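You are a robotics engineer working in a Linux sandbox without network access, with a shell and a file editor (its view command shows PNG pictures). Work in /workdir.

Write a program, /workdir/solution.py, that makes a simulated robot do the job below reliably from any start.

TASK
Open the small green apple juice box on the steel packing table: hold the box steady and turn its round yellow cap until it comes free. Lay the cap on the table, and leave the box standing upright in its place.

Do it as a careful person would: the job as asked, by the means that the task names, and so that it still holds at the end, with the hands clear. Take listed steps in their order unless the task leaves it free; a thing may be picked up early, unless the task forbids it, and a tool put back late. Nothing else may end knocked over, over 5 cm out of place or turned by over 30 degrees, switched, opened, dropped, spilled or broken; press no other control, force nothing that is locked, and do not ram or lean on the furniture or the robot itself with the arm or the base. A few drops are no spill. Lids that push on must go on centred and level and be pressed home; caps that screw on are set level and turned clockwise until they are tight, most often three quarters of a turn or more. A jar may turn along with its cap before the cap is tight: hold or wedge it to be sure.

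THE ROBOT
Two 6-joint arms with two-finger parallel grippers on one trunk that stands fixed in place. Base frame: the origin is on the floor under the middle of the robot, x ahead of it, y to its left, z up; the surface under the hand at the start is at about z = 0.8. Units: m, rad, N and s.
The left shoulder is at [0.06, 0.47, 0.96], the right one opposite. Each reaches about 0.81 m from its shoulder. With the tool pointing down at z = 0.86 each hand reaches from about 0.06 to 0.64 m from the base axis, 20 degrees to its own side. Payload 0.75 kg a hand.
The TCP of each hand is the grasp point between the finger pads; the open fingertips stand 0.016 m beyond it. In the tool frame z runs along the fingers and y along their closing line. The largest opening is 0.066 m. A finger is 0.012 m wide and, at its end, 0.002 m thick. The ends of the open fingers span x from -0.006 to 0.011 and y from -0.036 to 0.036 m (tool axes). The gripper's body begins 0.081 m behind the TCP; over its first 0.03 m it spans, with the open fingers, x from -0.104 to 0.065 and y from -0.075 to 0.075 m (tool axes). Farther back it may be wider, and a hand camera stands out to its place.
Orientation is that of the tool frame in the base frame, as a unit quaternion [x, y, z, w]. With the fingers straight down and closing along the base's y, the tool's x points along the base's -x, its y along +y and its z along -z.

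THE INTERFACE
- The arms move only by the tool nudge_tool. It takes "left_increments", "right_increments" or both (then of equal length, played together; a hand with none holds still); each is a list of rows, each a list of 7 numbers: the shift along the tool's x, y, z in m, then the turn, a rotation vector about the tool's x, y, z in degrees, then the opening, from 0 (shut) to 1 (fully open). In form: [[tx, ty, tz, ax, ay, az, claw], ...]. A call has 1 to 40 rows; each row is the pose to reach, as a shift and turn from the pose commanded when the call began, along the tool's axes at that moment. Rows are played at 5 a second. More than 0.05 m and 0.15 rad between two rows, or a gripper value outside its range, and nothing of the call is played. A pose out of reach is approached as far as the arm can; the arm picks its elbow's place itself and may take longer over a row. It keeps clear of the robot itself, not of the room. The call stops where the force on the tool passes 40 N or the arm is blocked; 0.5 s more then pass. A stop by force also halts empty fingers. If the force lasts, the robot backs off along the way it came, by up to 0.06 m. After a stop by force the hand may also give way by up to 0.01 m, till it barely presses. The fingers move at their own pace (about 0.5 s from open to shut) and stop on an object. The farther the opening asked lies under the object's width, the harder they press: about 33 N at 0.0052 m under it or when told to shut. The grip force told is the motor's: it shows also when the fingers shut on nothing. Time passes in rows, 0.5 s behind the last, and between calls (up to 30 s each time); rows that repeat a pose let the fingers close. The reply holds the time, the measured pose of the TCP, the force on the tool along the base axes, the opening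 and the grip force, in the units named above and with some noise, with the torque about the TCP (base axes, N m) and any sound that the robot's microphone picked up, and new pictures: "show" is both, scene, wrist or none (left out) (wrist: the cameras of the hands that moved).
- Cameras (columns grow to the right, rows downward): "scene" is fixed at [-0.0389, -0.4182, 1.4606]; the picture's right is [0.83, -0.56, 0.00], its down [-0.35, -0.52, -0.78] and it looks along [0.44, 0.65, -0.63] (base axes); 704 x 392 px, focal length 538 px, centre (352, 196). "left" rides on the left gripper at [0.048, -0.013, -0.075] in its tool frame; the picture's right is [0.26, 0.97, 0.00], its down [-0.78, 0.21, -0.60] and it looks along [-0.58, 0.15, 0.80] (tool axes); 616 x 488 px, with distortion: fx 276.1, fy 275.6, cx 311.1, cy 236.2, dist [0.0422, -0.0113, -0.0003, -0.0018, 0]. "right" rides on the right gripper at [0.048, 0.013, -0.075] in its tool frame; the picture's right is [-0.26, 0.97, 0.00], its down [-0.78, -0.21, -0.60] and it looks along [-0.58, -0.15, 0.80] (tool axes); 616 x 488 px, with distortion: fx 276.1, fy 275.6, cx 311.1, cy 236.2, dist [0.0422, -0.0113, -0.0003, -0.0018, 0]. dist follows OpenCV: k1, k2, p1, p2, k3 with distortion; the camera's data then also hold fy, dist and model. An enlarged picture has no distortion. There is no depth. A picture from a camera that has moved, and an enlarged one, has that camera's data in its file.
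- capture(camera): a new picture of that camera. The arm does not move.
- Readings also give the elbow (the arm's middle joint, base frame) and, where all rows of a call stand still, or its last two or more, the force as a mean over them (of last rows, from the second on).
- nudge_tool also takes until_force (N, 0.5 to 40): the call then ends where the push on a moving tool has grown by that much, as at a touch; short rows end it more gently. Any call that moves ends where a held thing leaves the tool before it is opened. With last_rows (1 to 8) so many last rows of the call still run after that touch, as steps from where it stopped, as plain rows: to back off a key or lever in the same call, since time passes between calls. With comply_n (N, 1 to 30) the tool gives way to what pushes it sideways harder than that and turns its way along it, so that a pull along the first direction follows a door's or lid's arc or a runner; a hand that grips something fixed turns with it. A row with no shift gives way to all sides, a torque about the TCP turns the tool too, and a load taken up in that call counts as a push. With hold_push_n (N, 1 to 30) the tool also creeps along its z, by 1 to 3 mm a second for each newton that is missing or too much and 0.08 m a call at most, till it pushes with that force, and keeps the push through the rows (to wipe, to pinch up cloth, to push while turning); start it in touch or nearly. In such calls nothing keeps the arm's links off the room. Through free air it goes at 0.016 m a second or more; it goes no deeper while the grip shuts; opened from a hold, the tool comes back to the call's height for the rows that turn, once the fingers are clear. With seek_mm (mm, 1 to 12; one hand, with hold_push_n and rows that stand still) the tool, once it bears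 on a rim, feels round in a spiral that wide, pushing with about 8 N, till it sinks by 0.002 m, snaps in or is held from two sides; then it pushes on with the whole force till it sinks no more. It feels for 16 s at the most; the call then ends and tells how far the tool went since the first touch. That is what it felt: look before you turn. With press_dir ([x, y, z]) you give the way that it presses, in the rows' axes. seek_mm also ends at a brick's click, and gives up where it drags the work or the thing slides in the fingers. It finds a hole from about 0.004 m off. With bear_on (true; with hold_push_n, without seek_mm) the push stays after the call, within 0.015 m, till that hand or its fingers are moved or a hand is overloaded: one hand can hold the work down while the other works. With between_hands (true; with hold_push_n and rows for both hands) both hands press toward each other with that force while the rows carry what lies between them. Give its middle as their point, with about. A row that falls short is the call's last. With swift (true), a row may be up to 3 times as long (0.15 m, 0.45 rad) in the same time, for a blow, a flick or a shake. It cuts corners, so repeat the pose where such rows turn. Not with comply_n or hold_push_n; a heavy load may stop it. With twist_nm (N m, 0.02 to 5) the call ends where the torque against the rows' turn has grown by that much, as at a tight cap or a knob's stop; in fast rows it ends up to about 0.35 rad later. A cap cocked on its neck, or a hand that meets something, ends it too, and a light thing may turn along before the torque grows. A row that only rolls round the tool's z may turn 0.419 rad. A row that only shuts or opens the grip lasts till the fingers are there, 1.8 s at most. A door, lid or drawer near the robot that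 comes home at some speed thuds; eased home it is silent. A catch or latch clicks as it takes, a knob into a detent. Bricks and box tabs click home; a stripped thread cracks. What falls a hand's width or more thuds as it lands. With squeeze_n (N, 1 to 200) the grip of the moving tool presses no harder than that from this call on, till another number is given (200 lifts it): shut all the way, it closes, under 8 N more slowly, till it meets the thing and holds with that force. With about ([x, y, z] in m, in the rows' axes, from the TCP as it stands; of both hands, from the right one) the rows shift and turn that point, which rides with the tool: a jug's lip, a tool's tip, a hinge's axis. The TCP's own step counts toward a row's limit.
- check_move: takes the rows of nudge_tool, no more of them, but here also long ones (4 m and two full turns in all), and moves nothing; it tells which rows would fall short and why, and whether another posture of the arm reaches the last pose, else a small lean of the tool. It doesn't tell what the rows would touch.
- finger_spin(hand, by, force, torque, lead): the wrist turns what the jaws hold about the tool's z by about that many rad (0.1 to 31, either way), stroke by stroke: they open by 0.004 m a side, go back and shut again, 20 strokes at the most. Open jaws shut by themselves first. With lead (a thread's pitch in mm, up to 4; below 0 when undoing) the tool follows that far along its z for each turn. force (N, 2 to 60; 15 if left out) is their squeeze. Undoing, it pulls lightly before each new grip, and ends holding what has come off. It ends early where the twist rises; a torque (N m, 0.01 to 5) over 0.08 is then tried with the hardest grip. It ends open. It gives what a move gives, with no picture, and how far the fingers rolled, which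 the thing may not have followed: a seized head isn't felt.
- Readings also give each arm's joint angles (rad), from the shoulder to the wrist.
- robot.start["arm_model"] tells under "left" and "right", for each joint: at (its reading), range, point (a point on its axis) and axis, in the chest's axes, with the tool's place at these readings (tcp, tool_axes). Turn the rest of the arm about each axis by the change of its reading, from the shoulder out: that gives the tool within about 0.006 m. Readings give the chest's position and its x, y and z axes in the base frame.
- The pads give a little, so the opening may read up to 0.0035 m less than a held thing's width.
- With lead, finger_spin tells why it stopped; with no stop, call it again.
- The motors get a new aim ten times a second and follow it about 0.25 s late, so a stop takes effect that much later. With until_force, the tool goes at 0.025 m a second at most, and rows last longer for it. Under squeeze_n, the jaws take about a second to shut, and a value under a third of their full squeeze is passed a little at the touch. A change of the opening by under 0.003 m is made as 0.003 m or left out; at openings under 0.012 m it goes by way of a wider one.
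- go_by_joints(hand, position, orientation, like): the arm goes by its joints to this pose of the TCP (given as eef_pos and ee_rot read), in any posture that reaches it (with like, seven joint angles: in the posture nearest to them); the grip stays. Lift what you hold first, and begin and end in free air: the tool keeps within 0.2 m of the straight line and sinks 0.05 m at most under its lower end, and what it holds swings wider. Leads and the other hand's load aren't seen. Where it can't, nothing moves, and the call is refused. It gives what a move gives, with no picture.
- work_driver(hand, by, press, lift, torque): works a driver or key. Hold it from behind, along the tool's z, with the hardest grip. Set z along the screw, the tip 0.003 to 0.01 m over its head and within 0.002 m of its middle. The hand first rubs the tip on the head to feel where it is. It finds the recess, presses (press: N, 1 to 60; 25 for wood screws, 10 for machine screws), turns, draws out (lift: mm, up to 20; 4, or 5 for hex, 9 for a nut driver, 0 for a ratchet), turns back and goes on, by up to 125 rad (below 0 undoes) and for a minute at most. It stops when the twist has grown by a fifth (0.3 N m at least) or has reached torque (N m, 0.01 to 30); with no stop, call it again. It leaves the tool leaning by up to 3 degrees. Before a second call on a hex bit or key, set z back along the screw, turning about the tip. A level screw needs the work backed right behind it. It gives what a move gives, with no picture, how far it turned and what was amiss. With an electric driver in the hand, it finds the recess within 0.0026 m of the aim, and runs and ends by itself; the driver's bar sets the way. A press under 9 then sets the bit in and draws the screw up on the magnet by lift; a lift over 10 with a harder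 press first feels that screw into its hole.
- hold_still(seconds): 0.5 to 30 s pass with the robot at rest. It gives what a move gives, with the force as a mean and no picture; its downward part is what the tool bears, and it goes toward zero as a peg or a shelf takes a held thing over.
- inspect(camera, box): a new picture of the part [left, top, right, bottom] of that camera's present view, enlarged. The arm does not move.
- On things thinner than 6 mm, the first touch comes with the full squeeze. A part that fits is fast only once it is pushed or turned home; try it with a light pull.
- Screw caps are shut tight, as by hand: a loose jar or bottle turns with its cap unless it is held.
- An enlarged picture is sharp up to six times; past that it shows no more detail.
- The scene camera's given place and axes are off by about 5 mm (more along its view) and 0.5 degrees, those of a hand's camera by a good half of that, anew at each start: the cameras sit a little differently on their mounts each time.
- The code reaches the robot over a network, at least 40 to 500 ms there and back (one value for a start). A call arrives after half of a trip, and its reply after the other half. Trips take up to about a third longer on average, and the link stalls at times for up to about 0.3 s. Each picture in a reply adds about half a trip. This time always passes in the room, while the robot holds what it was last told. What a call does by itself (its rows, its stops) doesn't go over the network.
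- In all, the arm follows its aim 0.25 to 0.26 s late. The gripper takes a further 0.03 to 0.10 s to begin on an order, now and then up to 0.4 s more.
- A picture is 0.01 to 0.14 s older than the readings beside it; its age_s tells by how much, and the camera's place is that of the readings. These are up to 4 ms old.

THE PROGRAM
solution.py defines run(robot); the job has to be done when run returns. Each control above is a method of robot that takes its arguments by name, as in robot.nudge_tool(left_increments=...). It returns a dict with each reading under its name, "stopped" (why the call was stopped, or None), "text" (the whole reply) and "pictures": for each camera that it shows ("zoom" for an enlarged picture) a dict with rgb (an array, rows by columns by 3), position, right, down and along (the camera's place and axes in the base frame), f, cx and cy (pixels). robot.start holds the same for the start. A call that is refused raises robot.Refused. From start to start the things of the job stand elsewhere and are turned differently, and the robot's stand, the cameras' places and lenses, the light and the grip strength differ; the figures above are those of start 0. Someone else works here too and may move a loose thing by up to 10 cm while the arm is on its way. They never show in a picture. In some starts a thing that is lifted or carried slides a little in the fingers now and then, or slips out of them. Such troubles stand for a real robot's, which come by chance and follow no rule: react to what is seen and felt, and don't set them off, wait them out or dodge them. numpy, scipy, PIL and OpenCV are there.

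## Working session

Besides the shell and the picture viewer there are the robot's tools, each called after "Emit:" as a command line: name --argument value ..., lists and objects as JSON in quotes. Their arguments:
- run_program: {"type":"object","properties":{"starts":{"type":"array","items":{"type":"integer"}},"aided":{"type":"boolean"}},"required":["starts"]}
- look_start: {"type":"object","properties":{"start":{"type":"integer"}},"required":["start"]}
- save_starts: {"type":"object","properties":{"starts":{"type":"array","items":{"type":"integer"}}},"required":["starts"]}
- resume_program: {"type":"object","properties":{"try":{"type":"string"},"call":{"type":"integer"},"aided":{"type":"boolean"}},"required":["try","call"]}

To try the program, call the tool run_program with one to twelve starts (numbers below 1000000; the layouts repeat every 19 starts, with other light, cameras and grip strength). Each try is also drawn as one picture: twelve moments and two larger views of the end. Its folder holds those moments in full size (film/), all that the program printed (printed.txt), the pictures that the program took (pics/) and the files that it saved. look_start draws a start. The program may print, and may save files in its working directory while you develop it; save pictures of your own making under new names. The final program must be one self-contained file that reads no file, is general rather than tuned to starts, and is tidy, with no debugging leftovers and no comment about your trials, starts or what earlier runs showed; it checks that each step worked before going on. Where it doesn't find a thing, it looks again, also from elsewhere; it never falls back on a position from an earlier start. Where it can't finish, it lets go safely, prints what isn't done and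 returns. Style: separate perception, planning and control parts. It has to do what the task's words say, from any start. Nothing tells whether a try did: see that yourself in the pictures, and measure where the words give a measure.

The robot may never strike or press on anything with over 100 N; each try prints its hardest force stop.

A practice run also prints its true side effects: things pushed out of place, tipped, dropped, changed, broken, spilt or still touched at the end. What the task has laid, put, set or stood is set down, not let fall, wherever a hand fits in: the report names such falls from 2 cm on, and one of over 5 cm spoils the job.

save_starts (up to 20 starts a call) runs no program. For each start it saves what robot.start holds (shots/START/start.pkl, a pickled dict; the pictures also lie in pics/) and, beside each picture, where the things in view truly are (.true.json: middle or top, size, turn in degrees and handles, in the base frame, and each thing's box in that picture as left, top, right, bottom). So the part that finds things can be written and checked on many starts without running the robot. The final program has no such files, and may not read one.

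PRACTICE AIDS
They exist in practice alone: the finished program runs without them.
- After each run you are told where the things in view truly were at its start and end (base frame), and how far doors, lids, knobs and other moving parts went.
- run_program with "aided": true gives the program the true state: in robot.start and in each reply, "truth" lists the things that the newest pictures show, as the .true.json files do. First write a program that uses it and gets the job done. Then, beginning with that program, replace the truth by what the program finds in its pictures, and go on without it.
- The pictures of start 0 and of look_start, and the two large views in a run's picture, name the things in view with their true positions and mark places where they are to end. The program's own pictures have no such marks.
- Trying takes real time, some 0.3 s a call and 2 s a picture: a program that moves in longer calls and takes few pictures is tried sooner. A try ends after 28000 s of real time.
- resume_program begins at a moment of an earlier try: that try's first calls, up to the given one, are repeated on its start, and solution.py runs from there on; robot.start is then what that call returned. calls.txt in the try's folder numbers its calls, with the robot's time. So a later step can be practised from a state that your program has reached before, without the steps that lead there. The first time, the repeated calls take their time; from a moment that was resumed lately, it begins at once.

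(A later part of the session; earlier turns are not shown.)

Emit:
run_program --starts '[2,3,4,5,7,8,11,14,15,16,17,18]' --aided true

```text
start 2: the program ran to its end; ended at 81 s after 70 calls; force stops 0; side effects: none; picture: runs/010_start2/film.png
truly, at the start (base frame, m): juice box middle [0.453, 0.08, 0.859], turned -12.0 degrees; lid middle [0.453, 0.08, 0.916], turned -12.0 degrees; tare key middle [0.517, 0.22, 0.841], slid to -0.0 (shut 0.0, open 0.002); marker pen middle [0.472, 0.3, 0.809], turned -90.0 degrees; rubber stamp middle [0.51, 0.12, 0.839], turned -90.0 degrees; void slip middle [0.51, -0.12, 0.8], its own corners [[0.468, -0.06, 0.8], [0.477, -0.185, 0.8], [0.552, -0.18, 0.8], [0.543, -0.055, 0.8]], 100% lying open; packing slip middle [0.52, 0.02, 0.8], turned -90.0 degrees; label roll middle [0.58, -0.1, 0.838], turned -90.0 degrees; parcel scale middle [0.638, 0.3, 0.826], turned -90.0 degrees; long parcel carton right flap middle [0.397, 0.661, 1.049], turned to 0.0 degrees (shut 90.0, open -10.0); print key middle [0.677, 0.005, 0.89], slid to -0.0 (shut 0.0, open 0.002)
truly, at the end (base frame, m): juice box middle [0.452, 0.078, 0.859], turned -13.0 degrees; lid middle [0.355, 0.218, 0.805], turned -15.0 degrees; packing slip middle [0.52, 0.02, 0.8], turned -90.0 degrees; marker pen middle [0.472, 0.3, 0.809], turned -90.0 degrees; tare key middle [0.517, 0.22, 0.841], slid to -0.0 (shut 0.0, open 0.002); void slip middle [0.51, -0.12, 0.8], its own corners [[0.468, -0.06, 0.8], [0.477, -0.185, 0.8], [0.552, -0.18, 0.8], [0.543, -0.055, 0.8]], 100% lying open; label roll middle [0.58, -0.1, 0.838], turned -90.0 degrees; rubber stamp middle [0.51, 0.12, 0.839], turned -90.0 degrees; print key middle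 [0.677, 0.005, 0.89], slid to -0.0 (shut 0.0, open 0.002); parcel scale middle [0.638, 0.3, 0.826], turned -90.0 degrees; label printer middle [0.727, 0.04, 0.844], turned -90.0 degrees; ink pad middle [0.715, -0.135, 0.808], turned -90.0 degrees; nut bag middle [0.6, -0.28, 0.815]; printer lid middle [0.763, 0.04, 0.903], turned to -0.0 degrees (shut 0.0, open 100.0); label roll middle [0.762, 0.04, 0.847], turned -90.0 degrees
truly, parts that move: tare key slides from 0 (shut) to 2 (open) mm: -0 at the start, -0 to -0 on the way, -0 at the end; long parcel carton right flap turns from 90 (shut) to -10 (open) degrees: 0 at the start, 0 to 0 on the way, 0 at the end; print key slides from 0 (shut) to 2 (open) mm: -0 at the start, -0 to -0 on the way, -0 at the end; printer lid turns from 0 (shut) to 100 (open) degrees: -0 at the start, -0 to -0 on the way, -0 at the end
Done: the box stands open in its place and its cap lies on the table.

start 3: the program ran to its end; ended at 90 s after 72 calls; force stops 0; side effects: none; picture: runs/010_start3/film.png
truly, at the start (base frame, m): juice box middle [0.424, 0.078, 0.859], turned -153.0 degrees; lid middle [0.424, 0.078, 0.916], turned -153.0 degrees; tare key middle [0.517, 0.27, 0.841], slid to -0.0 (shut 0.0, open 0.002); rubber stamp middle [0.51, 0.17, 0.839], turned -90.0 degrees; marker pen middle [0.472, 0.35, 0.809], turned -90.0 degrees; packing slip middle [0.52, 0.07, 0.8], turned -90.0 degrees; void slip middle [0.51, -0.07, 0.8], its own corners [[0.468, -0.01, 0.8], [0.477, -0.135, 0.8], [0.552, -0.13, 0.8], [0.543, -0.005, 0.8]], 100% lying open; label roll middle [0.58, -0.05, 0.838], turned -90.0 degrees; parcel scale middle [0.638, 0.35, 0.826], turned -90.0 degrees; print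 key middle [0.677, 0.055, 0.89], slid to -0.0 (shut 0.0, open 0.002); nut bag middle [0.6, -0.23, 0.815]; label printer middle [0.727, 0.09, 0.844], turned -90.0 degrees
truly, at the end (base frame, m): juice box middle [0.42, 0.086, 0.859], turned -152.0 degrees; lid middle [0.348, 0.231, 0.805], turned -75.0 degrees; tare key middle [0.517, 0.27, 0.841], slid to -0.0 (shut 0.0, open 0.002); rubber stamp middle [0.51, 0.17, 0.839], turned -90.0 degrees; marker pen middle [0.472, 0.35, 0.809], turned -90.0 degrees; packing slip middle [0.52, 0.07, 0.8], turned -90.0 degrees; void slip middle [0.51, -0.07, 0.8], its own corners [[0.468, -0.01, 0.8], [0.477, -0.135, 0.8], [0.552, -0.13, 0.8], [0.543, -0.005, 0.8]], 100% lying open; label roll middle [0.58, -0.05, 0.838], turned -90.0 degrees; parcel scale middle [0.638, 0.35, 0.826], turned -90.0 degrees; print key middle [0.677, 0.055, 0.89], slid to -0.0 (shut 0.0, open 0.002); nut bag middle [0.6, -0.23, 0.815]; label printer middle [0.727, 0.09, 0.844], turned -90.0 degrees; ink pad middle [0.715, -0.085, 0.808], turned -90.0 degrees; printer lid middle [0.763, 0.09, 0.903], turned to -0.0 degrees (shut 0.0, open 100.0)
truly, parts that move: tare key slides from 0 (shut) to 2 (open) mm: -0 at the start, -0 to -0 on the way, -0 at the end; print key slides from 0 (shut) to 2 (open) mm: -0 at the start, -0 to -0 on the way, -0 at the end; printer lid turns from 0 (shut) to 100 (open) degrees: -0 at the start, -0 to -0 on the way, -0 at the end
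Done: the box stands open in its place and its cap lies on the table.

start 4: the program ran to its end; ended at 96 s after 73 calls; force stops 0; side effects: none; picture: runs/010_start4/film.png
truly, at the start (base frame, m): juice box middle [0.35, 0.116, 0.859], turned -170.0 degrees; lid middle [0.35, 0.116, 0.916], turned -170.0 degrees; packing slip middle [0.52, 0.02, 0.8], turned -90.0 degrees; marker pen middle [0.472, 0.3, 0.809], turned -90.0 degrees; void slip middle [0.51, -0.12, 0.8], its own corners [[0.468, -0.06, 0.8], [0.477, -0.185, 0.8], [0.552, -0.18, 0.8], [0.543, -0.055, 0.8]], 100% lying open; tare key middle [0.517, 0.22, 0.841], slid to -0.0 (shut 0.0, open 0.002); rubber stamp middle [0.51, 0.12, 0.839], turned -90.0 degrees; label roll middle [0.58, -0.1, 0.838], turned -90.0 degrees; print key middle [0.677, 0.005, 0.89], slid to -0.0 (shut 0.0, open 0.002); parcel scale middle [0.638, 0.3, 0.826], turned -90.0 degrees; nut bag middle [0.6, -0.28, 0.815]; label printer middle [0.727, 0.04, 0.844], turned -90.0 degrees; ink pad middle [0.715, -0.135, 0.808], turned -90.0 degrees; printer lid middle [0.763, 0.04, 0.903], turned to -0.0 degrees (shut 0.0, open 100.0); label roll middle [0.762, 0.04, 0.847], turned -90.0 degrees
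truly, at the end (base frame, m): juice box middle [0.349, 0.12, 0.859], turned -171.0 degrees; lid middle [0.354, 0.254, 0.805], turned 170.0 degrees; marker pen middle [0.472, 0.3, 0.809], turned -90.0 degrees; tare key middle [0.517, 0.22, 0.841], slid to -0.0 (shut 0.0, open 0.002); packing slip middle [0.52, 0.02, 0.8], turned -90.0 degrees; rubber stamp middle [0.51, 0.12, 0.839], turned -90.0 degrees; void slip middle [0.51, -0.12, 0.8], its own corners [[0.468, -0.06, 0.8], [0.477, -0.185, 0.8], [0.552, -0.18, 0.8], [0.543, -0.055, 0.8]], 100% lying open; label roll middle [0.58, -0.1, 0.838], turned -90.0 degrees; parcel scale middle [0.638, 0.3, 0.826], turned -90.0 degrees; print key middle [0.677, 0.005, 0.89], slid to -0.0 (shut 0.0, open 0.002); label printer middle [0.727, 0.04, 0.844], turned -90.0 degrees; ink pad middle [0.715, -0.135, 0.808], turned -90.0 degrees; nut bag middle [0.6, -0.28, 0.815]; printer lid middle [0.763, 0.04, 0.903], turned to -0.0 degrees (shut 0.0, open 100.0); long parcel carton right flap middle [0.397, 0.661, 1.049], turned to 0.0 degrees (shut 90.0, open -10.0)
truly, parts that move: tare key slides from 0 (shut) to 2 (open) mm: -0 at the start, -0 to -0 on the way, -0 at the end; print key slides from 0 (shut) to 2 (open) mm: -0 at the start, -0 to -0 on the way, -0 at the end; printer lid turns from 0 (shut) to 100 (open) degrees: -0 at the start, -0 to -0 on the way, -0 at the end; long parcel carton right flap turns from 90 (shut) to -10 (open) degrees: 0 at the start, 0 to 0 on the way, 0 at the end
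Done: the box stands open in its place and its cap lies on the table.

start 5: the program ran to its end; ended at 100 s after 72 calls; force stops 0; side effects: none; picture: runs/010_start5/film.png
truly, at the start (base frame, m): juice box middle [0.398, 0.092, 0.859], turned -99.0 degrees; lid middle [0.398, 0.092, 0.916], turned -99.0 degrees; void slip middle [0.51, -0.12, 0.8], its own corners [[0.468, -0.06, 0.8], [0.477, -0.185, 0.8], [0.552, -0.18, 0.8], [0.543, -0.055, 0.8]], 100% lying open; label roll middle [0.58, -0.1, 0.838], turned -90.0 degrees; packing slip middle [0.52, 0.02, 0.8], turned -90.0 degrees; rubber stamp middle [0.51, 0.12, 0.839], turned -90.0 degrees; tare key middle [0.517, 0.22, 0.841], slid to -0.0 (shut 0.0, open 0.002); marker pen middle [0.472, 0.3, 0.809], turned -90.0 degrees; print key middle [0.677, 0.005, 0.89], slid to -0.0 (shut 0.0, open 0.002); nut bag middle [0.6, -0.28, 0.815]; ink pad middle [0.715, -0.135, 0.808], turned -90.0 degrees; label printer middle [0.727, 0.04, 0.844], turned -90.0 degrees
truly, at the end (base frame, m): juice box middle [0.4, 0.095, 0.859], turned -97.0 degrees; lid middle [0.341, 0.241, 0.805], turned -68.0 degrees; marker pen middle [0.472, 0.3, 0.809], turned -90.0 degrees; tare key middle [0.517, 0.22, 0.841], slid to -0.0 (shut 0.0, open 0.002); packing slip middle [0.52, 0.02, 0.8], turned -90.0 degrees; void slip middle [0.51, -0.12, 0.8], its own corners [[0.468, -0.06, 0.8], [0.477, -0.185, 0.8], [0.552, -0.18, 0.8], [0.543, -0.055, 0.8]], 100% lying open; rubber stamp middle [0.51, 0.12, 0.839], turned -90.0 degrees; label roll middle [0.58, -0.1, 0.838], turned -90.0 degrees; print key middle [0.677, 0.005, 0.89], slid to -0.0 (shut 0.0, open 0.002); parcel scale middle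 [0.638, 0.3, 0.826], turned -90.0 degrees; nut bag middle [0.6, -0.28, 0.815]; label printer middle [0.727, 0.04, 0.844], turned -90.0 degrees; ink pad middle [0.715, -0.135, 0.808], turned -90.0 degrees; printer lid middle [0.763, 0.04, 0.903], turned to -0.0 degrees (shut 0.0, open 100.0); label roll middle [0.762, 0.04, 0.847], turned -90.0 degrees
truly, parts that move: tare key slides from 0 (shut) to 2 (open) mm: -0 at the start, -0 to -0 on the way, -0 at the end; print key slides from 0 (shut) to 2 (open) mm: -0 at the start, -0 to -0 on the way, -0 at the end; printer lid turns from 0 (shut) to 100 (open) degrees: -0 at the start, -0 to -0 on the way, -0 at the end; long parcel carton right flap turns from 90 (shut) to -10 (open) degrees: 0 at the start, 0 to 0 on the way, 0 at the end
Done: the box stands open in its place and its cap lies on the table.

start 7: the program ran to its end; ended at 89 s after 72 calls; force stops 0; side effects: none; picture: runs/010_start7/film.png
truly, at the start (base frame, m): juice box middle [0.382, -0.19, 0.859], turned -42.0 degrees; lid middle [0.382, -0.19, 0.916], turned -42.0 degrees; rubber stamp middle [0.51, 0.07, 0.839], turned -90.0 degrees; packing slip middle [0.52, -0.03, 0.8], turned -90.0 degrees; tare key middle [0.517, 0.17, 0.841], slid to -0.0 (shut 0.0, open 0.002); void slip middle [0.51, -0.17, 0.8], its own corners [[0.468, -0.11, 0.8], [0.477, -0.235, 0.8], [0.552, -0.23, 0.8], [0.543, -0.105, 0.8]], 100% lying open; nut bag middle [0.6, -0.33, 0.815]; label roll middle [0.58, -0.15, 0.838], turned -90.0 degrees; marker pen middle [0.472, 0.25, 0.809], turned -90.0 degrees; tape gun roll middle [0.575, -0.64, 0.888], turned to -0.0 degrees (shut 0.0, open 360.0); print key middle [0.677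, -0.045, 0.89], slid to -0.0 (shut 0.0, open 0.002)
truly, at the end (base frame, m): juice box middle [0.383, -0.194, 0.859], turned -46.0 degrees; lid middle [0.348, -0.334, 0.805], turned 142.0 degrees; void slip middle [0.51, -0.17, 0.8], its own corners [[0.468, -0.11, 0.8], [0.477, -0.235, 0.8], [0.552, -0.23, 0.8], [0.543, -0.105, 0.8]], 100% lying open; nut bag middle [0.6, -0.33, 0.815]; packing slip middle [0.52, -0.03, 0.8], turned -90.0 degrees; rubber stamp middle [0.51, 0.07, 0.839], turned -90.0 degrees; label roll middle [0.58, -0.15, 0.838], turned -90.0 degrees; tape gun roller middle [0.518, -0.64, 0.812], turned to 0.0 degrees (shut 0.0, open 360.0); tare key middle [0.517, 0.17, 0.841], slid to -0.0 (shut 0.0, open 0.002); tape gun roll middle [0.575, -0.64, 0.888], turned to -0.0 degrees (shut 0.0, open 360.0); print key middle [0.677, -0.045, 0.89], slid to -0.0 (shut 0.0, open 0.002); ink pad middle [0.715, -0.185, 0.808], turned -90.0 degrees; marker pen middle [0.472, 0.25, 0.809], turned -90.0 degrees; tape gun middle [0.616, -0.64, 0.85], turned 0.0 degrees; label printer middle [0.727, -0.01, 0.844], turned -90.0 degrees; sealer timer dial middle [0.731, -0.535, 0.813], turned to 30.0 degrees (shut -90.0, open 90.0)
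truly, parts that move: tare key slides from 0 (shut) to 2 (open) mm: -0 at the start, -0 to -0 on the way, -0 at the end; tape gun roll turns from 0 (shut) to 360 (open) degrees: -0 at the start, -0 to -0 on the way, -0 at the end; print key slides from 0 (shut) to 2 (open) mm: -0 at the start, -0 to -0 on the way, -0 at the end; tape gun roller turns from 0 (shut) to 360 (open) degrees: 0 at the start, 0 to 0 on the way, 0 at the end; sealer arm turns from -22 (shut) to 1 (open) degrees: -22 at the start, -22 to -22 on the way, -22 at the end; printer lid turns from 0 (shut) to 100 (open) degrees: -0 at the start, -0 to -0 on the way, -0 at the end; sealer timer dial turns from -90 (shut) to 90 (open) degrees: 30 at the start, 30 to 30 on the way, 30 at the end
Done: the box stands open in its place and its cap lies on the table.

start 8: the program ran to its end; ended at 88 s after 71 calls; force stops 0; side effects: none; picture: runs/010_start8/film.png
truly, at the start (base frame, m): juice box middle [0.241, 0.058, 0.859], turned 73.0 degrees; lid middle [0.241, 0.058, 0.916], turned 73.0 degrees; marker pen middle [0.472, 0.35, 0.809], turned -90.0 degrees; void slip middle [0.51, -0.07, 0.8], its own corners [[0.468, -0.01, 0.8], [0.477, -0.135, 0.8], [0.552, -0.13, 0.8], [0.543, -0.005, 0.8]], 100% lying open; label roll middle [0.58, -0.05, 0.838], turned -90.0 degrees; packing slip middle [0.52, 0.07, 0.8], turned -90.0 degrees; rubber stamp middle [0.51, 0.17, 0.839], turned -90.0 degrees; parcel scale middle [0.638, 0.35, 0.826], turned -90.0 degrees; long parcel carton right flap middle [0.397, 0.711, 1.049], turned to 0.0 degrees (shut 90.0, open -10.0); nut bag middle [0.6, -0.23, 0.815]; print key middle [0.677, 0.055, 0.89], slid to -0.0 (shut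 0.0, open 0.002); ink pad middle [0.715, -0.085, 0.808], turned -90.0 degrees; label printer middle [0.727, 0.09, 0.844], turned -90.0 degrees; long parcel carton front flap middle [0.279, 0.79, 1.047], turned to -10.0 degrees (shut 90.0, open -10.0)
truly, at the end (base frame, m): juice box middle [0.242, 0.062, 0.859], turned 75.0 degrees; lid middle [0.413, 0.199, 0.805], turned 82.0 degrees; rubber stamp middle [0.51, 0.17, 0.839], turned -90.0 degrees; tare key middle [0.517, 0.27, 0.841], slid to -0.0 (shut 0.0, open 0.002); marker pen middle [0.472, 0.35, 0.809], turned -90.0 degrees; packing slip middle [0.52, 0.07, 0.8], turned -90.0 degrees; parcel scale middle [0.638, 0.35, 0.826], turned -90.0 degrees; void slip middle [0.51, -0.07, 0.8], its own corners [[0.468, -0.01, 0.8], [0.477, -0.135, 0.8], [0.552, -0.13, 0.8], [0.543, -0.005, 0.8]], 100% lying open; print key middle [0.677, 0.055, 0.89], slid to -0.0 (shut 0.0, open 0.002); label roll middle [0.58, -0.05, 0.838], turned -90.0 degrees; label printer middle [0.727, 0.09, 0.844], turned -90.0 degrees; printer lid middle [0.763, 0.09, 0.903], turned to -0.0 degrees (shut 0.0, open 100.0); label roll middle [0.762, 0.09, 0.847], turned -90.0 degrees; ink pad middle [0.715, -0.085, 0.808], turned -90.0 degrees; nut bag middle [0.6, -0.23, 0.815]
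truly, parts that move: long parcel carton right flap turns from 90 (shut) to -10 (open) degrees: 0 at the start, 0 to 0 on the way, 0 at the end; print key slides from 0 (shut) to 2 (open) mm: -0 at the start, -0 to -0 on the way, -0 at the end; long parcel carton front flap turns from 90 (shut) to -10 (open) degrees: -10 at the start, -10 to -10 on the way, -10 at the end; tare key slides from 0 (shut) to 2 (open) mm: -0 at the start, -0 to -0 on the way, -0 at the end; long parcel carton back flap turns from 90 (shut) to -10 (open) degrees: -7 at the start, -7 to -7 on the way, -7 at the end; printer lid turns from 0 (shut) to 100 (open) degrees: -0 at the start, -0 to -0 on the way, -0 at the end
Done: the box stands open in its place and its cap lies on the table.

start 11: the program ran to its end; ended at 104 s after 80 calls; force stops 0; side effects: none; picture: runs/010_start11/film.png
truly, at the start (base frame, m): juice box middle [0.429, -0.131, 0.859], turned -52.0 degrees; lid middle [0.429, -0.131, 0.916], turned -52.0 degrees; rubber stamp middle [0.51, 0.07, 0.839], turned -90.0 degrees; packing slip middle [0.52, -0.03, 0.8], turned -90.0 degrees; tare key middle [0.517, 0.17, 0.841], slid to -0.0 (shut 0.0, open 0.002); nut bag middle [0.6, -0.33, 0.815]; void slip middle [0.51, -0.17, 0.8], its own corners [[0.468, -0.11, 0.8], [0.477, -0.235, 0.8], [0.552, -0.23, 0.8], [0.543, -0.105, 0.8]], 100% lying open; label roll middle [0.58, -0.15, 0.838], turned -90.0 degrees; marker pen middle [0.472, 0.25, 0.809], turned -90.0 degrees; print key middle [0.677, -0.045, 0.89], slid to -0.0 (shut 0.0, open 0.002); tape gun roll middle [0.575, -0.64, 0.888], turned to -0.0 degrees (shut 0.0, open 360.0); sealer arm middle [0.78, -0.428, 0.917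], turned to -22.0 degrees (shut -22.0, open 1.0); tape gun roller middle [0.518, -0.64, 0.812], turned to 0.0 degrees (shut 0.0, open 360.0); ink pad middle [0.715, -0.185, 0.808], turned -90.0 degrees; label printer middle [0.727, -0.01, 0.844], turned -90.0 degrees; parcel scale middle [0.638, 0.25, 0.826], turned -90.0 degrees
truly, at the end (base frame, m): juice box middle [0.431, -0.133, 0.859], turned -54.0 degrees; lid middle [0.398, -0.274, 0.805], turned 145.0 degrees; void slip middle [0.51, -0.17, 0.8], its own corners [[0.468, -0.11, 0.8], [0.477, -0.235, 0.8], [0.552, -0.23, 0.8], [0.543, -0.105, 0.8]], 100% lying open; packing slip middle [0.52, -0.03, 0.8], turned -90.0 degrees; rubber stamp middle [0.51, 0.07, 0.839], turned -90.0 degrees; nut bag middle [0.6, -0.33, 0.815]; label roll middle [0.58, -0.15, 0.838], turned -90.0 degrees; marker pen middle [0.472, 0.25, 0.809], turned -90.0 degrees; ink pad middle [0.715, -0.185, 0.808], turned -90.0 degrees; print key middle [0.677, -0.045, 0.89], slid to -0.0 (shut 0.0, open 0.002); label printer middle [0.727, -0.01, 0.844], turned -90.0 degrees; tape gun roller middle [0.518, -0.64, 0.812], turned to 0.0 degrees (shut 0.0, open 360.0); printer lid middle [0.763, -0.01, 0.903], turned to -0.0 degrees (shut 0.0, open 100.0); tape gun roll middle [0.575, -0.64, 0.888], turned to -0.0 degrees (shut 0.0, open 360.0); parcel scale middle [0.638, 0.25, 0.826], turned -90.0 degrees; sealer arm middle [0.78, -0.428, 0.917], turned to -22.0 degrees (shut -22.0, open 1.0)
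truly, parts that move: tare key slides from 0 (shut) to 2 (open) mm: -0 at the start, -0 to -0 on the way, -0 at the end; print key slides from 0 (shut) to 2 (open) mm: -0 at the start, -0 to -0 on the way, -0 at the end; tape gun roll turns from 0 (shut) to 360 (open) degrees: -0 at the start, -0 to -0 on the way, -0 at the end; sealer arm turns from -22 (shut) to 1 (open) degrees: -22 at the start, -22 to -22 on the way, -22 at the end; tape gun roller turns from 0 (shut) to 360 (open) degrees: 0 at the start, 0 to 0 on the way, 0 at the end; printer lid turns from 0 (shut) to 100 (open) degrees: -0 at the start, -0 to -0 on the way, -0 at the end; sealer timer dial turns from -90 (shut) to 90 (open) degrees: 30 at the start, 30 to 30 on the way, 30 at the end
Done: the box stands open in its place and its cap lies on the table.

start 14: the program ran to its end; ended at 83 s after 74 calls; force stops 0; side effects: none; picture: runs/010_start14/film.png
truly, at the start (base frame, m): juice box middle [0.37, -0.074, 0.859], turned -5.0 degrees; lid middle [0.37, -0.074, 0.916], turned -5.0 degrees; rubber stamp middle [0.51, 0.07, 0.839], turned -90.0 degrees; tare key middle [0.517, 0.17, 0.841], slid to -0.0 (shut 0.0, open 0.002); packing slip middle [0.52, -0.03, 0.8], turned -90.0 degrees; marker pen middle [0.472, 0.25, 0.809], turned -90.0 degrees; void slip middle [0.51, -0.17, 0.8], its own corners [[0.468, -0.11, 0.8], [0.477, -0.235, 0.8], [0.552, -0.23, 0.8], [0.543, -0.105, 0.8]], 100% lying open; label roll middle [0.58, -0.15, 0.838], turned -90.0 degrees; print key middle [0.677, -0.045, 0.89], slid to -0.0 (shut 0.0, open 0.002); nut bag middle [0.6, -0.33, 0.815]
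truly, at the end (base frame, m): juice box middle [0.372, -0.076, 0.859], turned -2.0 degrees; lid middle [0.346, -0.215, 0.805], turned -178.0 degrees; void slip middle [0.51, -0.17, 0.8], its own corners [[0.468, -0.11, 0.8], [0.477, -0.235, 0.8], [0.552, -0.23, 0.8], [0.543, -0.105, 0.8]], 100% lying open; label roll middle [0.58, -0.15, 0.838], turned -90.0 degrees; packing slip middle [0.52, -0.03, 0.8], turned -90.0 degrees; nut bag middle [0.6, -0.33, 0.815]; rubber stamp middle [0.51, 0.07, 0.839], turned -90.0 degrees; ink pad middle [0.715, -0.185, 0.808], turned -90.0 degrees; tare key middle [0.517, 0.17, 0.841], slid to -0.0 (shut 0.0, open 0.002); print key middle [0.677, -0.045, 0.89], slid to -0.0 (shut 0.0, open 0.002); marker pen middle [0.472, 0.25, 0.809], turned -90.0 degrees; label printer middle [0.727, -0.01, 0.844], turned -90.0 degrees
truly, parts that move: tare key slides from 0 (shut) to 2 (open) mm: -0 at the start, -0 to -0 on the way, -0 at the end; print key slides from 0 (shut) to 2 (open) mm: -0 at the start, -0 to -0 on the way, -0 at the end; printer lid turns from 0 (shut) to 100 (open) degrees: -0 at the start, -0 to -0 on the way, -0 at the end
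Done: the box stands open in its place and its cap lies on the table.

start 15: the program ran to its end; ended at 120 s after 80 calls; force stops 0; side effects: none; picture: runs/010_start15/film.png
truly, at the start (base frame, m): juice box middle [0.445, -0.107, 0.859], turned 45.0 degrees; lid middle [0.445, -0.107, 0.916], turned 45.0 degrees; void slip middle [0.56, -0.12, 0.8], its own corners [[0.518, -0.06, 0.8], [0.527, -0.185, 0.8], [0.602, -0.18, 0.8], [0.593, -0.055, 0.8]], 100% lying open; rubber stamp middle [0.56, 0.12, 0.839], turned -90.0 degrees; label roll middle [0.63, -0.1, 0.838], turned -90.0 degrees; packing slip middle [0.57, 0.02, 0.8], turned -90.0 degrees; nut bag middle [0.65, -0.28, 0.815]; tare key middle [0.567, 0.22, 0.841], slid to -0.0 (shut 0.0, open 0.002); marker pen middle [0.522, 0.3, 0.809], turned -90.0 degrees
truly, at the end (base frame, m): juice box middle [0.438, -0.112, 0.859], turned 42.0 degrees; lid middle [0.352, -0.253, 0.805], turned -117.0 degrees; packing slip middle [0.57, 0.02, 0.8], turned -90.0 degrees; void slip middle [0.56, -0.12, 0.8], its own corners [[0.518, -0.06, 0.8], [0.527, -0.185, 0.8], [0.602, -0.18, 0.8], [0.593, -0.055, 0.8]], 100% lying open; rubber stamp middle [0.56, 0.12, 0.839], turned -90.0 degrees; label roll middle [0.63, -0.1, 0.838], turned -90.0 degrees; nut bag middle [0.65, -0.28, 0.815]; tare key middle [0.567, 0.22, 0.841], slid to -0.0 (shut 0.0, open 0.002); print key middle [0.727, 0.005, 0.89], slid to -0.0 (shut 0.0, open 0.002); marker pen middle [0.522, 0.3, 0.809], turned -90.0 degrees; tape gun roller middle [0.568, -0.59, 0.812], turned to 0.0 degrees (shut 0.0, open 360.0); label printer middle [0.777, 0.04, 0.844], turned -90.0 degrees; ink pad middle [0.765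, -0.135, 0.808], turned -90.0 degrees; tape gun roll middle [0.625, -0.59, 0.888], turned to -0.0 degrees (shut 0.0, open 360.0)
truly, parts that move: tare key slides from 0 (shut) to 2 (open) mm: -0 at the start, -0 to -0 on the way, -0 at the end; print key slides from 0 (shut) to 2 (open) mm: -0 at the start, -0 to -0 on the way, -0 at the end; printer lid turns from 0 (shut) to 100 (open) degrees: -0 at the start, -0 to -0 on the way, -0 at the end; tape gun roller turns from 0 (shut) to 360 (open) degrees: 0 at the start, 0 to 0 on the way, 0 at the end; tape gun roll turns from 0 (shut) to 360 (open) degrees: -0 at the start, -0 to -0 on the way, -0 at the end
Done: the box stands open in its place and its cap lies on the table.

start 16: the program ran to its end; ended at 80 s after 69 calls; force stops 0; side effects: none; picture: runs/010_start16/film.png
truly, at the start (base frame, m): juice box middle [0.333, -0.132, 0.859], turned 176.0 degrees; lid middle [0.333, -0.132, 0.916], turned 176.0 degrees; rubber stamp middle [0.51, 0.07, 0.839], turned -90.0 degrees; tare key middle [0.517, 0.17, 0.841], slid to -0.0 (shut 0.0, open 0.002); packing slip middle [0.52, -0.03, 0.8], turned -90.0 degrees; marker pen middle [0.472, 0.25, 0.809], turned -90.0 degrees; void slip middle [0.51, -0.17, 0.8], its own corners [[0.468, -0.11, 0.8], [0.477, -0.235, 0.8], [0.552, -0.23, 0.8], [0.543, -0.105, 0.8]], 100% lying open; label roll middle [0.58, -0.15, 0.838], turned -90.0 degrees; print key middle [0.677, -0.045, 0.89], slid to -0.0 (shut 0.0, open 0.002); nut bag middle [0.6, -0.33, 0.815]
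truly, at the end (base frame, m): juice box middle [0.335, -0.134, 0.859], turned 175.0 degrees; lid middle [0.364, -0.28, 0.805], turned 56.0 degrees; rubber stamp middle [0.51, 0.07, 0.839], turned -90.0 degrees; void slip middle [0.51, -0.17, 0.8], its own corners [[0.468, -0.11, 0.8], [0.477, -0.235, 0.8], [0.552, -0.23, 0.8], [0.543, -0.105, 0.8]], 100% lying open; packing slip middle [0.52, -0.03, 0.8], turned -90.0 degrees; nut bag middle [0.6, -0.33, 0.815]; label roll middle [0.58, -0.15, 0.838], turned -90.0 degrees; print key middle [0.677, -0.045, 0.89], slid to -0.0 (shut 0.0, open 0.002); ink pad middle [0.715, -0.185, 0.808], turned -90.0 degrees; label printer middle [0.727, -0.01, 0.844], turned -90.0 degrees; parcel scale middle [0.638, 0.25, 0.826], turned -90.0 degrees; tape gun roller middle [0.518, -0.64, 0.812], turned to 0.0 degrees (shut 0.0, open 360.0); printer lid middle [0.763, -0.01, 0.903], turned to -0.0 degrees (shut 0.0, open 100.0); label roll middle [0.762, -0.01, 0.847], turned -90.0 degrees; tape gun roll middle [0.575, -0.64, 0.888], turned to -0.0 degrees (shut 0.0, open 360.0); sealer arm middle [0.78, -0.428, 0.917], turned to -22.0 degrees (shut -22.0, open 1.0)
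truly, parts that move: tare key slides from 0 (shut) to 2 (open) mm: -0 at the start, -0 to -0 on the way, -0 at the end; print key slides from 0 (shut) to 2 (open) mm: -0 at the start, -0 to -0 on the way, -0 at the end; printer lid turns from 0 (shut) to 100 (open) degrees: -0 at the start, -0 to -0 on the way, -0 at the end; tape gun roller turns from 0 (shut) to 360 (open) degrees: 0 at the start, 0 to 0 on the way, 0 at the end; tape gun roll turns from 0 (shut) to 360 (open) degrees: -0 at the start, -0 to -0 on the way, -0 at the end; sealer arm turns from -22 (shut) to 1 (open) degrees: -22 at the start, -22 to -22 on the way, -22 at the end
Done: the box stands open in its place and its cap lies on the table.

start 17: the program ran to its end; ended at 119 s after 101 calls; force stops 2, the hardest at 40 N; side effects: none; picture: runs/010_start17/film.png
truly, at the start (base frame, m): juice box middle [0.432, 0.06, 0.859], turned -106.0 degrees; lid middle [0.432, 0.06, 0.916], turned -106.0 degrees; void slip middle [0.51, -0.12, 0.8], its own corners [[0.468, -0.06, 0.8], [0.477, -0.185, 0.8], [0.552, -0.18, 0.8], [0.543, -0.055, 0.8]], 100% lying open; tare key middle [0.517, 0.22, 0.841], slid to -0.0 (shut 0.0, open 0.002); packing slip middle [0.52, 0.02, 0.8], turned -90.0 degrees; rubber stamp middle [0.51, 0.12, 0.839], turned -90.0 degrees; marker pen middle [0.472, 0.3, 0.809], turned -90.0 degrees; label roll middle [0.58, -0.1, 0.838], turned -90.0 degrees; print key middle [0.677, 0.005, 0.89], slid to -0.0 (shut 0.0, open 0.002)
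truly, at the end (base frame, m): juice box middle [0.428, 0.068, 0.859], turned -105.0 degrees; lid middle [0.36, 0.206, 0.805], turned -77.0 degrees; tare key middle [0.517, 0.22, 0.841], slid to -0.0 (shut 0.0, open 0.002); void slip middle [0.51, -0.12, 0.8], its own corners [[0.468, -0.06, 0.8], [0.477, -0.185, 0.8], [0.552, -0.18, 0.8], [0.543, -0.055, 0.8]], 100% lying open; marker pen middle [0.472, 0.3, 0.809], turned -90.0 degrees; packing slip middle [0.52, 0.02, 0.8], turned -90.0 degrees; rubber stamp middle [0.51, 0.12, 0.839], turned -90.0 degrees; label roll middle [0.58, -0.1, 0.838], turned -90.0 degrees; print key middle [0.677, 0.005, 0.89], slid to -0.0 (shut 0.0, open 0.002); parcel scale middle [0.638, 0.3, 0.826], turned -90.0 degrees; nut bag middle [0.6, -0.28, 0.815]; ink pad middle [0.715, -0.135, 0.808], turned -90.0 degrees; label printer middle [0.727, 0.04, 0.844], turned -90.0 degrees; printer lid middle [0.763, 0.04, 0.903], turned to -0.0 degrees (shut 0.0, open 100.0); label roll middle [0.762, 0.04, 0.847], turned -90.0 degrees
truly, parts that move: tare key slides from 0 (shut) to 2 (open) mm: -0 at the start, -0 to -0 on the way, -0 at the end; print key slides from 0 (shut) to 2 (open) mm: -0 at the start, -0 to -0 on the way, -0 at the end; printer lid turns from 0 (shut) to 100 (open) degrees: -0 at the start, -0 to -0 on the way, -0 at the end
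Done: the box stands open in its place and its cap lies on the table.

start 18: the program ran to its end; ended at 114 s after 74 calls; force stops 0; side effects: none; picture: runs/010_start18/film.png
truly, at the start (base frame, m): juice box middle [0.39, -0.03, 0.859], turned -54.0 degrees; lid middle [0.39, -0.03, 0.916], turned -54.0 degrees; rubber stamp middle [0.51, 0.17, 0.839], turned -90.0 degrees; packing slip middle [0.52, 0.07, 0.8], turned -90.0 degrees; tare key middle [0.517, 0.27, 0.841], slid to -0.0 (shut 0.0, open 0.002); void slip middle [0.51, -0.07, 0.8], its own corners [[0.468, -0.01, 0.8], [0.477, -0.135, 0.8], [0.552, -0.13, 0.8], [0.543, -0.005, 0.8]], 100% lying open; label roll middle [0.58, -0.05, 0.838], turned -90.0 degrees; marker pen middle [0.472, 0.35, 0.809], turned -90.0 degrees; print key middle [0.677, 0.055, 0.89], slid to -0.0 (shut 0.0, open 0.002); nut bag middle [0.6, -0.23, 0.815]; label printer middle [0.727, 0.09, 0.844], turned -90.0 degrees; parcel scale middle [0.638, 0.35, 0.826], turned -90.0 degrees; printer lid middle [0.763, 0.09, 0.903], turned to -0.0 degrees (shut 0.0, open 100.0)
truly, at the end (base frame, m): juice box middle [0.394, -0.032, 0.859], turned -54.0 degrees; lid middle [0.351, -0.171, 0.805], turned 135.0 degrees; void slip middle [0.51, -0.07, 0.8], its own corners [[0.468, -0.01, 0.8], [0.477, -0.135, 0.8], [0.552, -0.13, 0.8], [0.543, -0.005, 0.8]], 100% lying open; packing slip middle [0.52, 0.07, 0.8], turned -90.0 degrees; rubber stamp middle [0.51, 0.17, 0.839], turned -90.0 degrees; label roll middle [0.58, -0.05, 0.838], turned -90.0 degrees; nut bag middle [0.6, -0.23, 0.815]; tare key middle [0.517, 0.27, 0.841], slid to -0.0 (shut 0.0, open 0.002); marker pen middle [0.472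, 0.35, 0.809], turned -90.0 degrees; print key middle [0.677, 0.055, 0.89], slid to -0.0 (shut 0.0, open 0.002); ink pad middle [0.715, -0.085, 0.808], turned -90.0 degrees; label printer middle [0.727, 0.09, 0.844], turned -90.0 degrees; tape gun roller middle [0.518, -0.54, 0.812], turned to 0.0 degrees (shut 0.0, open 360.0); tape gun roll middle [0.575, -0.54, 0.888], turned to -0.0 degrees (shut 0.0, open 360.0); parcel scale middle [0.638, 0.35, 0.826], turned -90.0 degrees; printer lid middle [0.763, 0.09, 0.903], turned to -0.0 degrees (shut 0.0, open 100.0)
truly, parts that move: tare key slides from 0 (shut) to 2 (open) mm: -0 at the start, -0 to -0 on the way, -0 at the end; print key slides from 0 (shut) to 2 (open) mm: -0 at the start, -0 to -0 on the way, -0 at the end; printer lid turns from 0 (shut) to 100 (open) degrees: -0 at the start, -0 to -0 on the way, -0 at the end; tape gun roller turns from 0 (shut) to 360 (open) degrees: 0 at the start, 0 to 0 on the way, 0 at the end; tape gun roll turns from 0 (shut) to 360 (open) degrees: -0 at the start, -0 to -0 on the way, -0 at the end
Done: the box stands open in its place and its cap lies on the table.
```

```bash
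cd /workdir; cp -r dev dev_v1; grep -n -i -E "stop|slid|left the|heard|reach|blocked|other arm" runs/010_*/debug.txt | cut -c1-300; echo; grep -v TRUTH runs/010_start17/debug.txt | sed -n 22,105p | cut -c1-170
```

```text
runs/010_start17/debug.txt:53:   #46 t48.2 nudge l n17  p[435.9  65.3 926.6] F[-4.8  5.2  0.4] M[-0.18, -0.11, 0.08] w26.0 g33 q6 -1.57 stopped in row 6 (left hand): the force on the tool passed its limit at 40 N (the readings are from after the stop); the commanded pose is now the measured one
runs/010_start17/debug.txt:79:   #62 t72.1 nudge l n17  p[438.5  66.3 939.9] F[-16.   18.8  -9.4] M[-0.38, -0.32, 0.01] w26.0 g33 q6 -0.19 stopped in row 17 (left hand): the force on the tool passed its limit at 40 N (the readings are from after the stop); the commanded pose is now the measured one

   #20 t23.7 nudge l n8  p[ 406.6   84.8 1000. ] F[-18.5  21.   -8.9] M[-0.37, -0.2, 0.04] w45.9 g0 q6 -1.01 
   #21 t26.0 nudge l n8  p[432.4  62.8 968.4] F[-21.3  25.   -8.4] M[-0.34, -0.15, -0.01] w45.9 g0 q6 -2.02 
top left #23: mid [439.4  65.6 879. ] yaw 71.8 lean [ 0.1 -1.8] match 1.00 moved [ 3.4 -3.2 -1.7] deg [-2.   1.5 -3.1]
   #24 t27.9 nudge l n1  p[438.2  63.9 925.4] F[ 24.8 -27.7   3.9] M[0.39, 0.18, 0.07] w45.9 g0 q6 -2.04 
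   #25 t28.9 nudge l n1  p[438.   63.8 931.1] F[-0.2 -1.  -9.1] M[-0.23, -0.3, 0.02] w45.9 g0 q6 -2.04 
top left #27: mid [438.7  66.2 878.7] yaw 71.9 lean [-0.4 -3.7] match 0.99 moved [-0.7  0.7 -0.4] deg [ 1.9 -0.4  0. ]
   #28 t30.7 nudge l n1  p[438.   62.7 930.9] F[ 11.9 -12.6  -0.5] M[-0.08, 0.01, -0.04] w45.9 g0 q6 -2.04 
   #29 t31.6 nudge l n1  p[438.3  62.2 931.1] F[ 17.5 -17.8   3.8] M[0.24, 0.37, 0.0] w45.9 g0 q6 -2.04 
   #30 t32.5 nudge l n1  p[438.3  61.7 931.2] F[ 11.1 -12.4   2.9] M[0.4, 0.23, 0.03] w45.9 g0 q6 -2.03 
   #31 t33.6 nudge l n1  p[440.1  62.8 932.5] F[-13.4  14.3  -7.2] M[-0.36, -0.21, 0.04] w45.9 g0 q6 -2.04 
   #32 t34.5 nudge l n1  p[439.9  62.4 933.9] F[-13.7  15.9  -8.4] M[-0.41, -0.25, -0.05] w45.9 g0 q6 -2.04 
   #33 t35.5 nudge l n1  p[440.8  61.4 937.3] F[-13.8  14.7  -7.8] M[-0.32, -0.31, -0.03] w45.9 g0 q6 -2.04 
   #34 t36.6 nudge l n2  p[441.1  60.9 938.1] F[-13.5  14.3  -7.7] M[-0.33, -0.32, -0.03] w45.9 g0 q6 -2.04 
   #35 t37.5 nudge l n1  p[440.2  62.2 938.1] F[-9.5 11.4 -4.9] M[-0.33, -0.25, -0.05] w45.9 g0 q6 -2.04 
   #36 t38.4 nudge l n1  p[438.7  61.6 935.1] F[ 13.8 -13.2   7.1] M[0.41, 0.21, -0.02] w45.9 g0 q6 -2.04 
top left #38: mid [439.   66.6 878.6] yaw 71.9 lean [-0.1 -3.1] match 0.99 moved [ 0.5  1.4 -0.1] deg [ 1.3 -0.2  0.1]
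   #39 t40.2 nudge l n1  p[438.2  63.5 929.9] F[ 13.5 -12.8   5.6] M[0.2, 0.34, 0.03] w45.9 g0 q6 -2.04 
   #40 t41.1 nudge l n1  p[437.5  64.6 924.3] F[ 11.1 -12.7   2.1] M[0.04, 0.1, 0.04] w45.9 g0 q6 -2.04 
   #41 t42.0 nudge l n1  p[435.9  64.3 926.9] F[-0.2 -0.7 -3.5] M[0.08, -0.09, -0.04] w45.9 g0 q6 -2.04 
   #42 t43.0 nudge l n1  p[437.9  63.3 929.7] F[-12.7  13.4  -5.2] M[0.29, 0.38, 0.01] w45.9 g0 q6 -2.04 
   #43 t44.0 nudge l n1  p[437.   64.6 925. ] F[ 5.  -6.3  0.5] M[-0.12, -0.1, 0.02] w45.9 g0 q6 -2.03 
   #44 t45.5 nudge l n3 {'squeeze_n': 35} p[436.7  65.  925. ] F[ 19.3 -20.    8.5] M[0.42, 0.37, 0.03] w26.0 g33 q6 -2.04 
cap in hand [ 2.1  1.3 16.4]
   #45 t46.4 nudge l n1  p[436.5  65.1 925.2] F[-12.   13.  -10.8] M[-0.41, -0.45, -0.03] w26.0 g33 q6 -2.04 
   #46 t48.2 nudge l n17  p[435.9  65.3 926.6] F[-4.8  5.2  0.4] M[-0.18, -0.11, 0.08] w26.0 g33 q6 -1.57 stopped in row 6 (left hand): the force on the tool passed its l
   #47 t49.2 nudge l n1  p[435.3  65.4 927.4] F[-20.   22.8 -16.3] M[-0.33, -0.41, 0.11] w26.0 g33 q6 -1.57 
   #48 t52.5 nudge l n13  p[436.8  65.4 930.6] F[ 7.  -5.3 -2.3] M[-0.08, -0.27, -0.07] w26.0 g33 q6 0.04 
   #49 t53.4 nudge l n1  p[436.6  65.7 931.4] F[-21.   23.6 -17.3] M[-0.45, -0.46, 0.06] w26.0 g33 q6 0.04 
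   #50 t55.0 nudge l n2  p[436.9  65.6 931.8] F[-2.5  3.3 -4.2] M[0.17, 0.05, 0.02] w45.9 g0 q6 0.04 
   #51 t59.1 nudge l n17  p[440.2  61.8 938. ] F[ 16.6 -17.9   3.4] M[0.04, -0.02, 0.04] w45.9 g0 q6 -2.04 
   #52 t60.0 nudge l n1  p[434.8  65.2 928.4] F[ 22.5 -25.7   4.3] M[0.42, 0.19, 0.0] w45.9 g0 q6 -2.04 
top left #54: mid [437.6  68.4 881. ] yaw 72.3 lean [-0.6 -4.6] match 0.99 moved [-1.3  2.4  2.4] deg [ 2.8 -0.7  0.5]
   #55 t61.7 nudge l n1  p[436.4  67.1 930.5] F[-5.9  5.6 -8.4] M[-0.42, -0.23, -0.06] w45.9 g0 q6 -2.04 
   #56 t62.6 nudge l n1  p[438.4  64.3 933.4] F[ 1.4 -0.8 -2.8] M[0.32, 0.28, -0.05] w45.9 g0 q6 -2.04 
   #57 t63.6 nudge l n1  p[436.2  64.3 933.8] F[ 16.4 -16.5   2.8] M[-0.23, -0.33, -0.03] w45.9 g0 q6 -2.04 
   #58 t64.6 nudge l n1  p[435.4  63.6 933.7] F[ 14.  -14.3   3.7] M[0.39, 0.19, -0.01] w45.9 g0 q6 -2.04 
   #59 t65.6 nudge l n1  p[436.2  64.  932.9] F[  8.9 -10.3   2.3] M[0.26, 0.37, 0.03] w45.9 g0 q6 -2.04 
   #60 t67.1 nudge l n3 {'squeeze_n': 35} p[436.5  64.3 932.9] F[ 4.5 -5.6 -0.7] M[-0.05, 0.22, 0.0] w26.0 g33 q6 -2.04 
cap in hand [ 1.  -0.5 20.8]
   #61 t68.0 nudge l n1  p[436.6  64.1 932.9] F[-1.9  1.  -7.9] M[-0.31, -0.33, 0.06] w26.0 g33 q6 -2.04 
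   #62 t72.1 nudge l n17  p[438.5  66.3 939.9] F[-16.   18.8  -9.4] M[-0.38, -0.32, 0.01] w26.0 g33 q6 -0.19 stopped in row 17 (left hand): the force on the tool passed i
   #63 t73.0 nudge l n1  p[438.3  66.4 940.3] F[-14.4  16.  -15.6] M[-0.27, -0.47, 0.08] w26.0 g33 q6 -0.20 
   #64 t74.1 nudge l n2  p[438.1  66.9 941.4] F[-16.7  19.  -14.2] M[-0.2, -0.29, -0.08] w26.0 g33 q6 0.03 
   #65 t75.0 nudge l n1  p[437.9  66.8 942.1] F[-18.9  20.2 -17.4] M[-0.37, -0.38, 0.09] w26.0 g33 q6 0.03 
   #66 t76.3 nudge l n2  p[438.6  66.7 944.4] F[ 18.8 -20.1   3.8] M[0.35, 0.25, 0.0] w45.9 g0 q6 0.02 
   #67 t80.2 nudge l n16  p[435.9  62.6 938.4] F[ 12.  -12.4   0.5] M[0.06, 0.03, 0.01] w45.9 g0 q6 -2.04 
top left #69: mid [438.3  68.7 885.6] yaw 72.4 lean [ 1.8 -3. ] match 1.00 moved [1.1 1.8 4.8] deg [1.2 1.7 0.6]
   #70 t82.0 nudge l n1  p[438.   66.1 938.6] F[-8.9  8.9 -8.2] M[-0.36, -0.29, 0.02] w45.9 g0 q6 -2.05 
   #71 t83.0 nudge l n1  p[438.4  66.4 938.9] F[-3.7  3.6 -4.6] M[0.03, 0.01, -0.05] w45.9 g0 q6 -2.05 
   #72 t83.9 nudge l n1  p[438.4  66.7 939.2] F[ 11.2 -12.1   0.1] M[0.16, 0.07, -0.03] w45.9 g0 q6 -2.04 
   #73 t84.8 nudge l n1  p[438.5  66.7 939.2] F[ 17.  -19.    4.3] M[0.33, 0.26, -0.04] w45.9 g0 q6 -2.04 
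   #74 t85.8 nudge l n1  p[438.7  66.5 939. ] F[ 16.7 -17.4   4.7] M[0.23, 0.19, 0.03] w45.9 g0 q6 -2.05 
   #75 t87.3 nudge l n3 {'squeeze_n': 35} p[438.6  66.5 939.1] F[ 13.  -14.6   2.2] M[0.28, 0.23, 0.0] w26.0 g33 q6 -2.05 
cap in hand [ 0.8  0.3 20.9]
   #76 t88.3 nudge l n1  p[438.   67.2 941.7] F[ -9.6  11.5 -10.6] M[-0.2, -0.16, 0.02] w26.0 g32 q6 -2.05 
   #77 t92.5 nudge l n17  p[439.8  66.3 947.1] F[ 0.3  0.1 -3.4] M[-0.09, -0.18, -0.02] w26.0 g33 q6 0.04 
   #78 t94.2 nudge l n5  p[439.9  66.2 969.7] F[-10.6  11.6  -9.1] M[-0.3, -0.3, 0.02] w26.0 g32 q6 0.05 
pull 22.59999999999995 -0.40000000000006697
   #79 t95.3 nudge l n1  p[439.8  65.7 981. ] F[-8.2  8.7 -9.1] M[-0.24, -0.33, 0.07] w26.0 g33 q6 0.04 
top left #81: mid [439.8  70.  887.8] yaw 74.0 lean [ 1.2 -2.6] match 0.99 moved [0.5 1.9 2.3] deg [0.8 1.1 2.2]
   #82 t98.2 nudge l n7  p[360.9 206.9 972.6] F[ 12.7 -12.1   2.9] M[0.33, 0.24, -0.07] w26.0 g33 q6 0.48 
   #83 t100.1 nudge l n6  p[361.4 208.3 849.2] F[ 1.8 -2.1  7.2] M[0.21, 0.35, 0.04] w26.0 g33 q6 0.50 
   #84 t101.0 nudge l n1  p[361.7 208.5 843.6] F[ 3.  -2.7  6.1] M[0.24, 0.41, 0.06] w26.0 g33 q6 0.50 
   #85 t101.9 nudge l n1  p[361.5 208.7 838.9] F[ 2.7 -2.9  6.1] M[0.22, 0.38, 0.05] w26.0 g33 q6 0.50 
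   #86 t102.8 nudge l n1  p[361.3 209.  835.1] F[ 1.9 -2.5  7.1] M[0.25, 0.38, 0.08] w26.0 g32 q6 0.50 
   #87 t103.8 nudge l n1  p[361.  209.5 831.8] F[ 2.5 -3.3  5.2] M[0.22, 0.4, 0.06] w26.0 g32 q6 0.50 
   #88 t104.7 nudge l n1  p[361.4 209.1 828. ] F[ 2.3 -2.6  6.2] M[0.22, 0.34, 0.06] w26.0 g33 q6 0.50 
   #89 t105.6 nudge l n1  p[360.7 210.  823.2] F[ 3.2 -2.2  7.1] M[0.23, 0.35, 0.06] w26.0 g33 q6 0.50 
   #90 t106.5 nudge l n1  p[360.5 209.5 821.3] F[-1.7  1.5 10.1] M[0.29, 0.42, 0.06] w26.0 g32 q6 0.50 
   #91 t107.5 nudge l n1  p[360.8 209.4 821.3] F[-3.3  2.6 16.5] M[0.45, 0.53, 0.1] w26.0 g33 q6 0.51 
   #92 t108.4 nudge l n1  p[360.8 209.3 821.1] F[ 6.5 -4.9  0.9] M[0.13, -0.01, -0.05] w26.0 g33 q6 0.51 
table at [360.  210.1 802.1] expected [358.7 210.6 805.6]
   #93 t109.7 nudge l n2  p[360.5 209.2 821.1] F[ 5.6 -5.7 -0.7] M[0.24, 0.2, -0.04] w46.2 g0 q6 0.51 
   #94 t111.2 nudge l n4  p[359.9 207.9 888.5] F[-0.3  1.1 -9.6] M[-0.3, -0.25, 0.06] w46.2 g0 q6 0.49 
   #95 t112.5 nudge l n2  p[359.9 207.1 889.6] F[ 1.6 -0.3 -8.9] M[-0.34, -0.2, 0.02] w66.1 g0 q6 0.49 
caps left [[360.5 212.  802.1]] near [360.  210.1 802.1]
   #97 t113.8 nudge r n1  p[442.2  56.3 881.7] F[-1.2 -2.4 -5.1] M[-0.43, 0.0, -0.04] w36.7 g16 q6 0.55 
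   #98 t115.1 nudge r n2  p[442.1  56.9 883. ] F[-1.1 -1.7 -5.5] M[-0.17, -0.02, -0.02] w65.5 g0 q6 0.55 
   #99 t116.6 nudge r n4  p[432.3   5.4 895.9] F[ 10.7  10.2 -10. ] M[0.36, -0.01, 0.05] w65.5 g0 q6 0.57 
   #100 t118.5 nudge r n6  p[412.1 -67.1 920.1] F[11.5  9.  -9.7] M[0.1, 0.01, -0.08] w65.5 g0 q6 0.69 
track right #101: mid [441.3  59.6 884.6] yaw 71.8 lean [5.  1.1] match 0.93 moved [-4.5  6.1  0.3] deg [-1.9 -0.2 -0.9]
yellow (np.float32(0.0028832883), np.float32(1.0))
Done: the box stands open in its place and its cap lies on the table.
```

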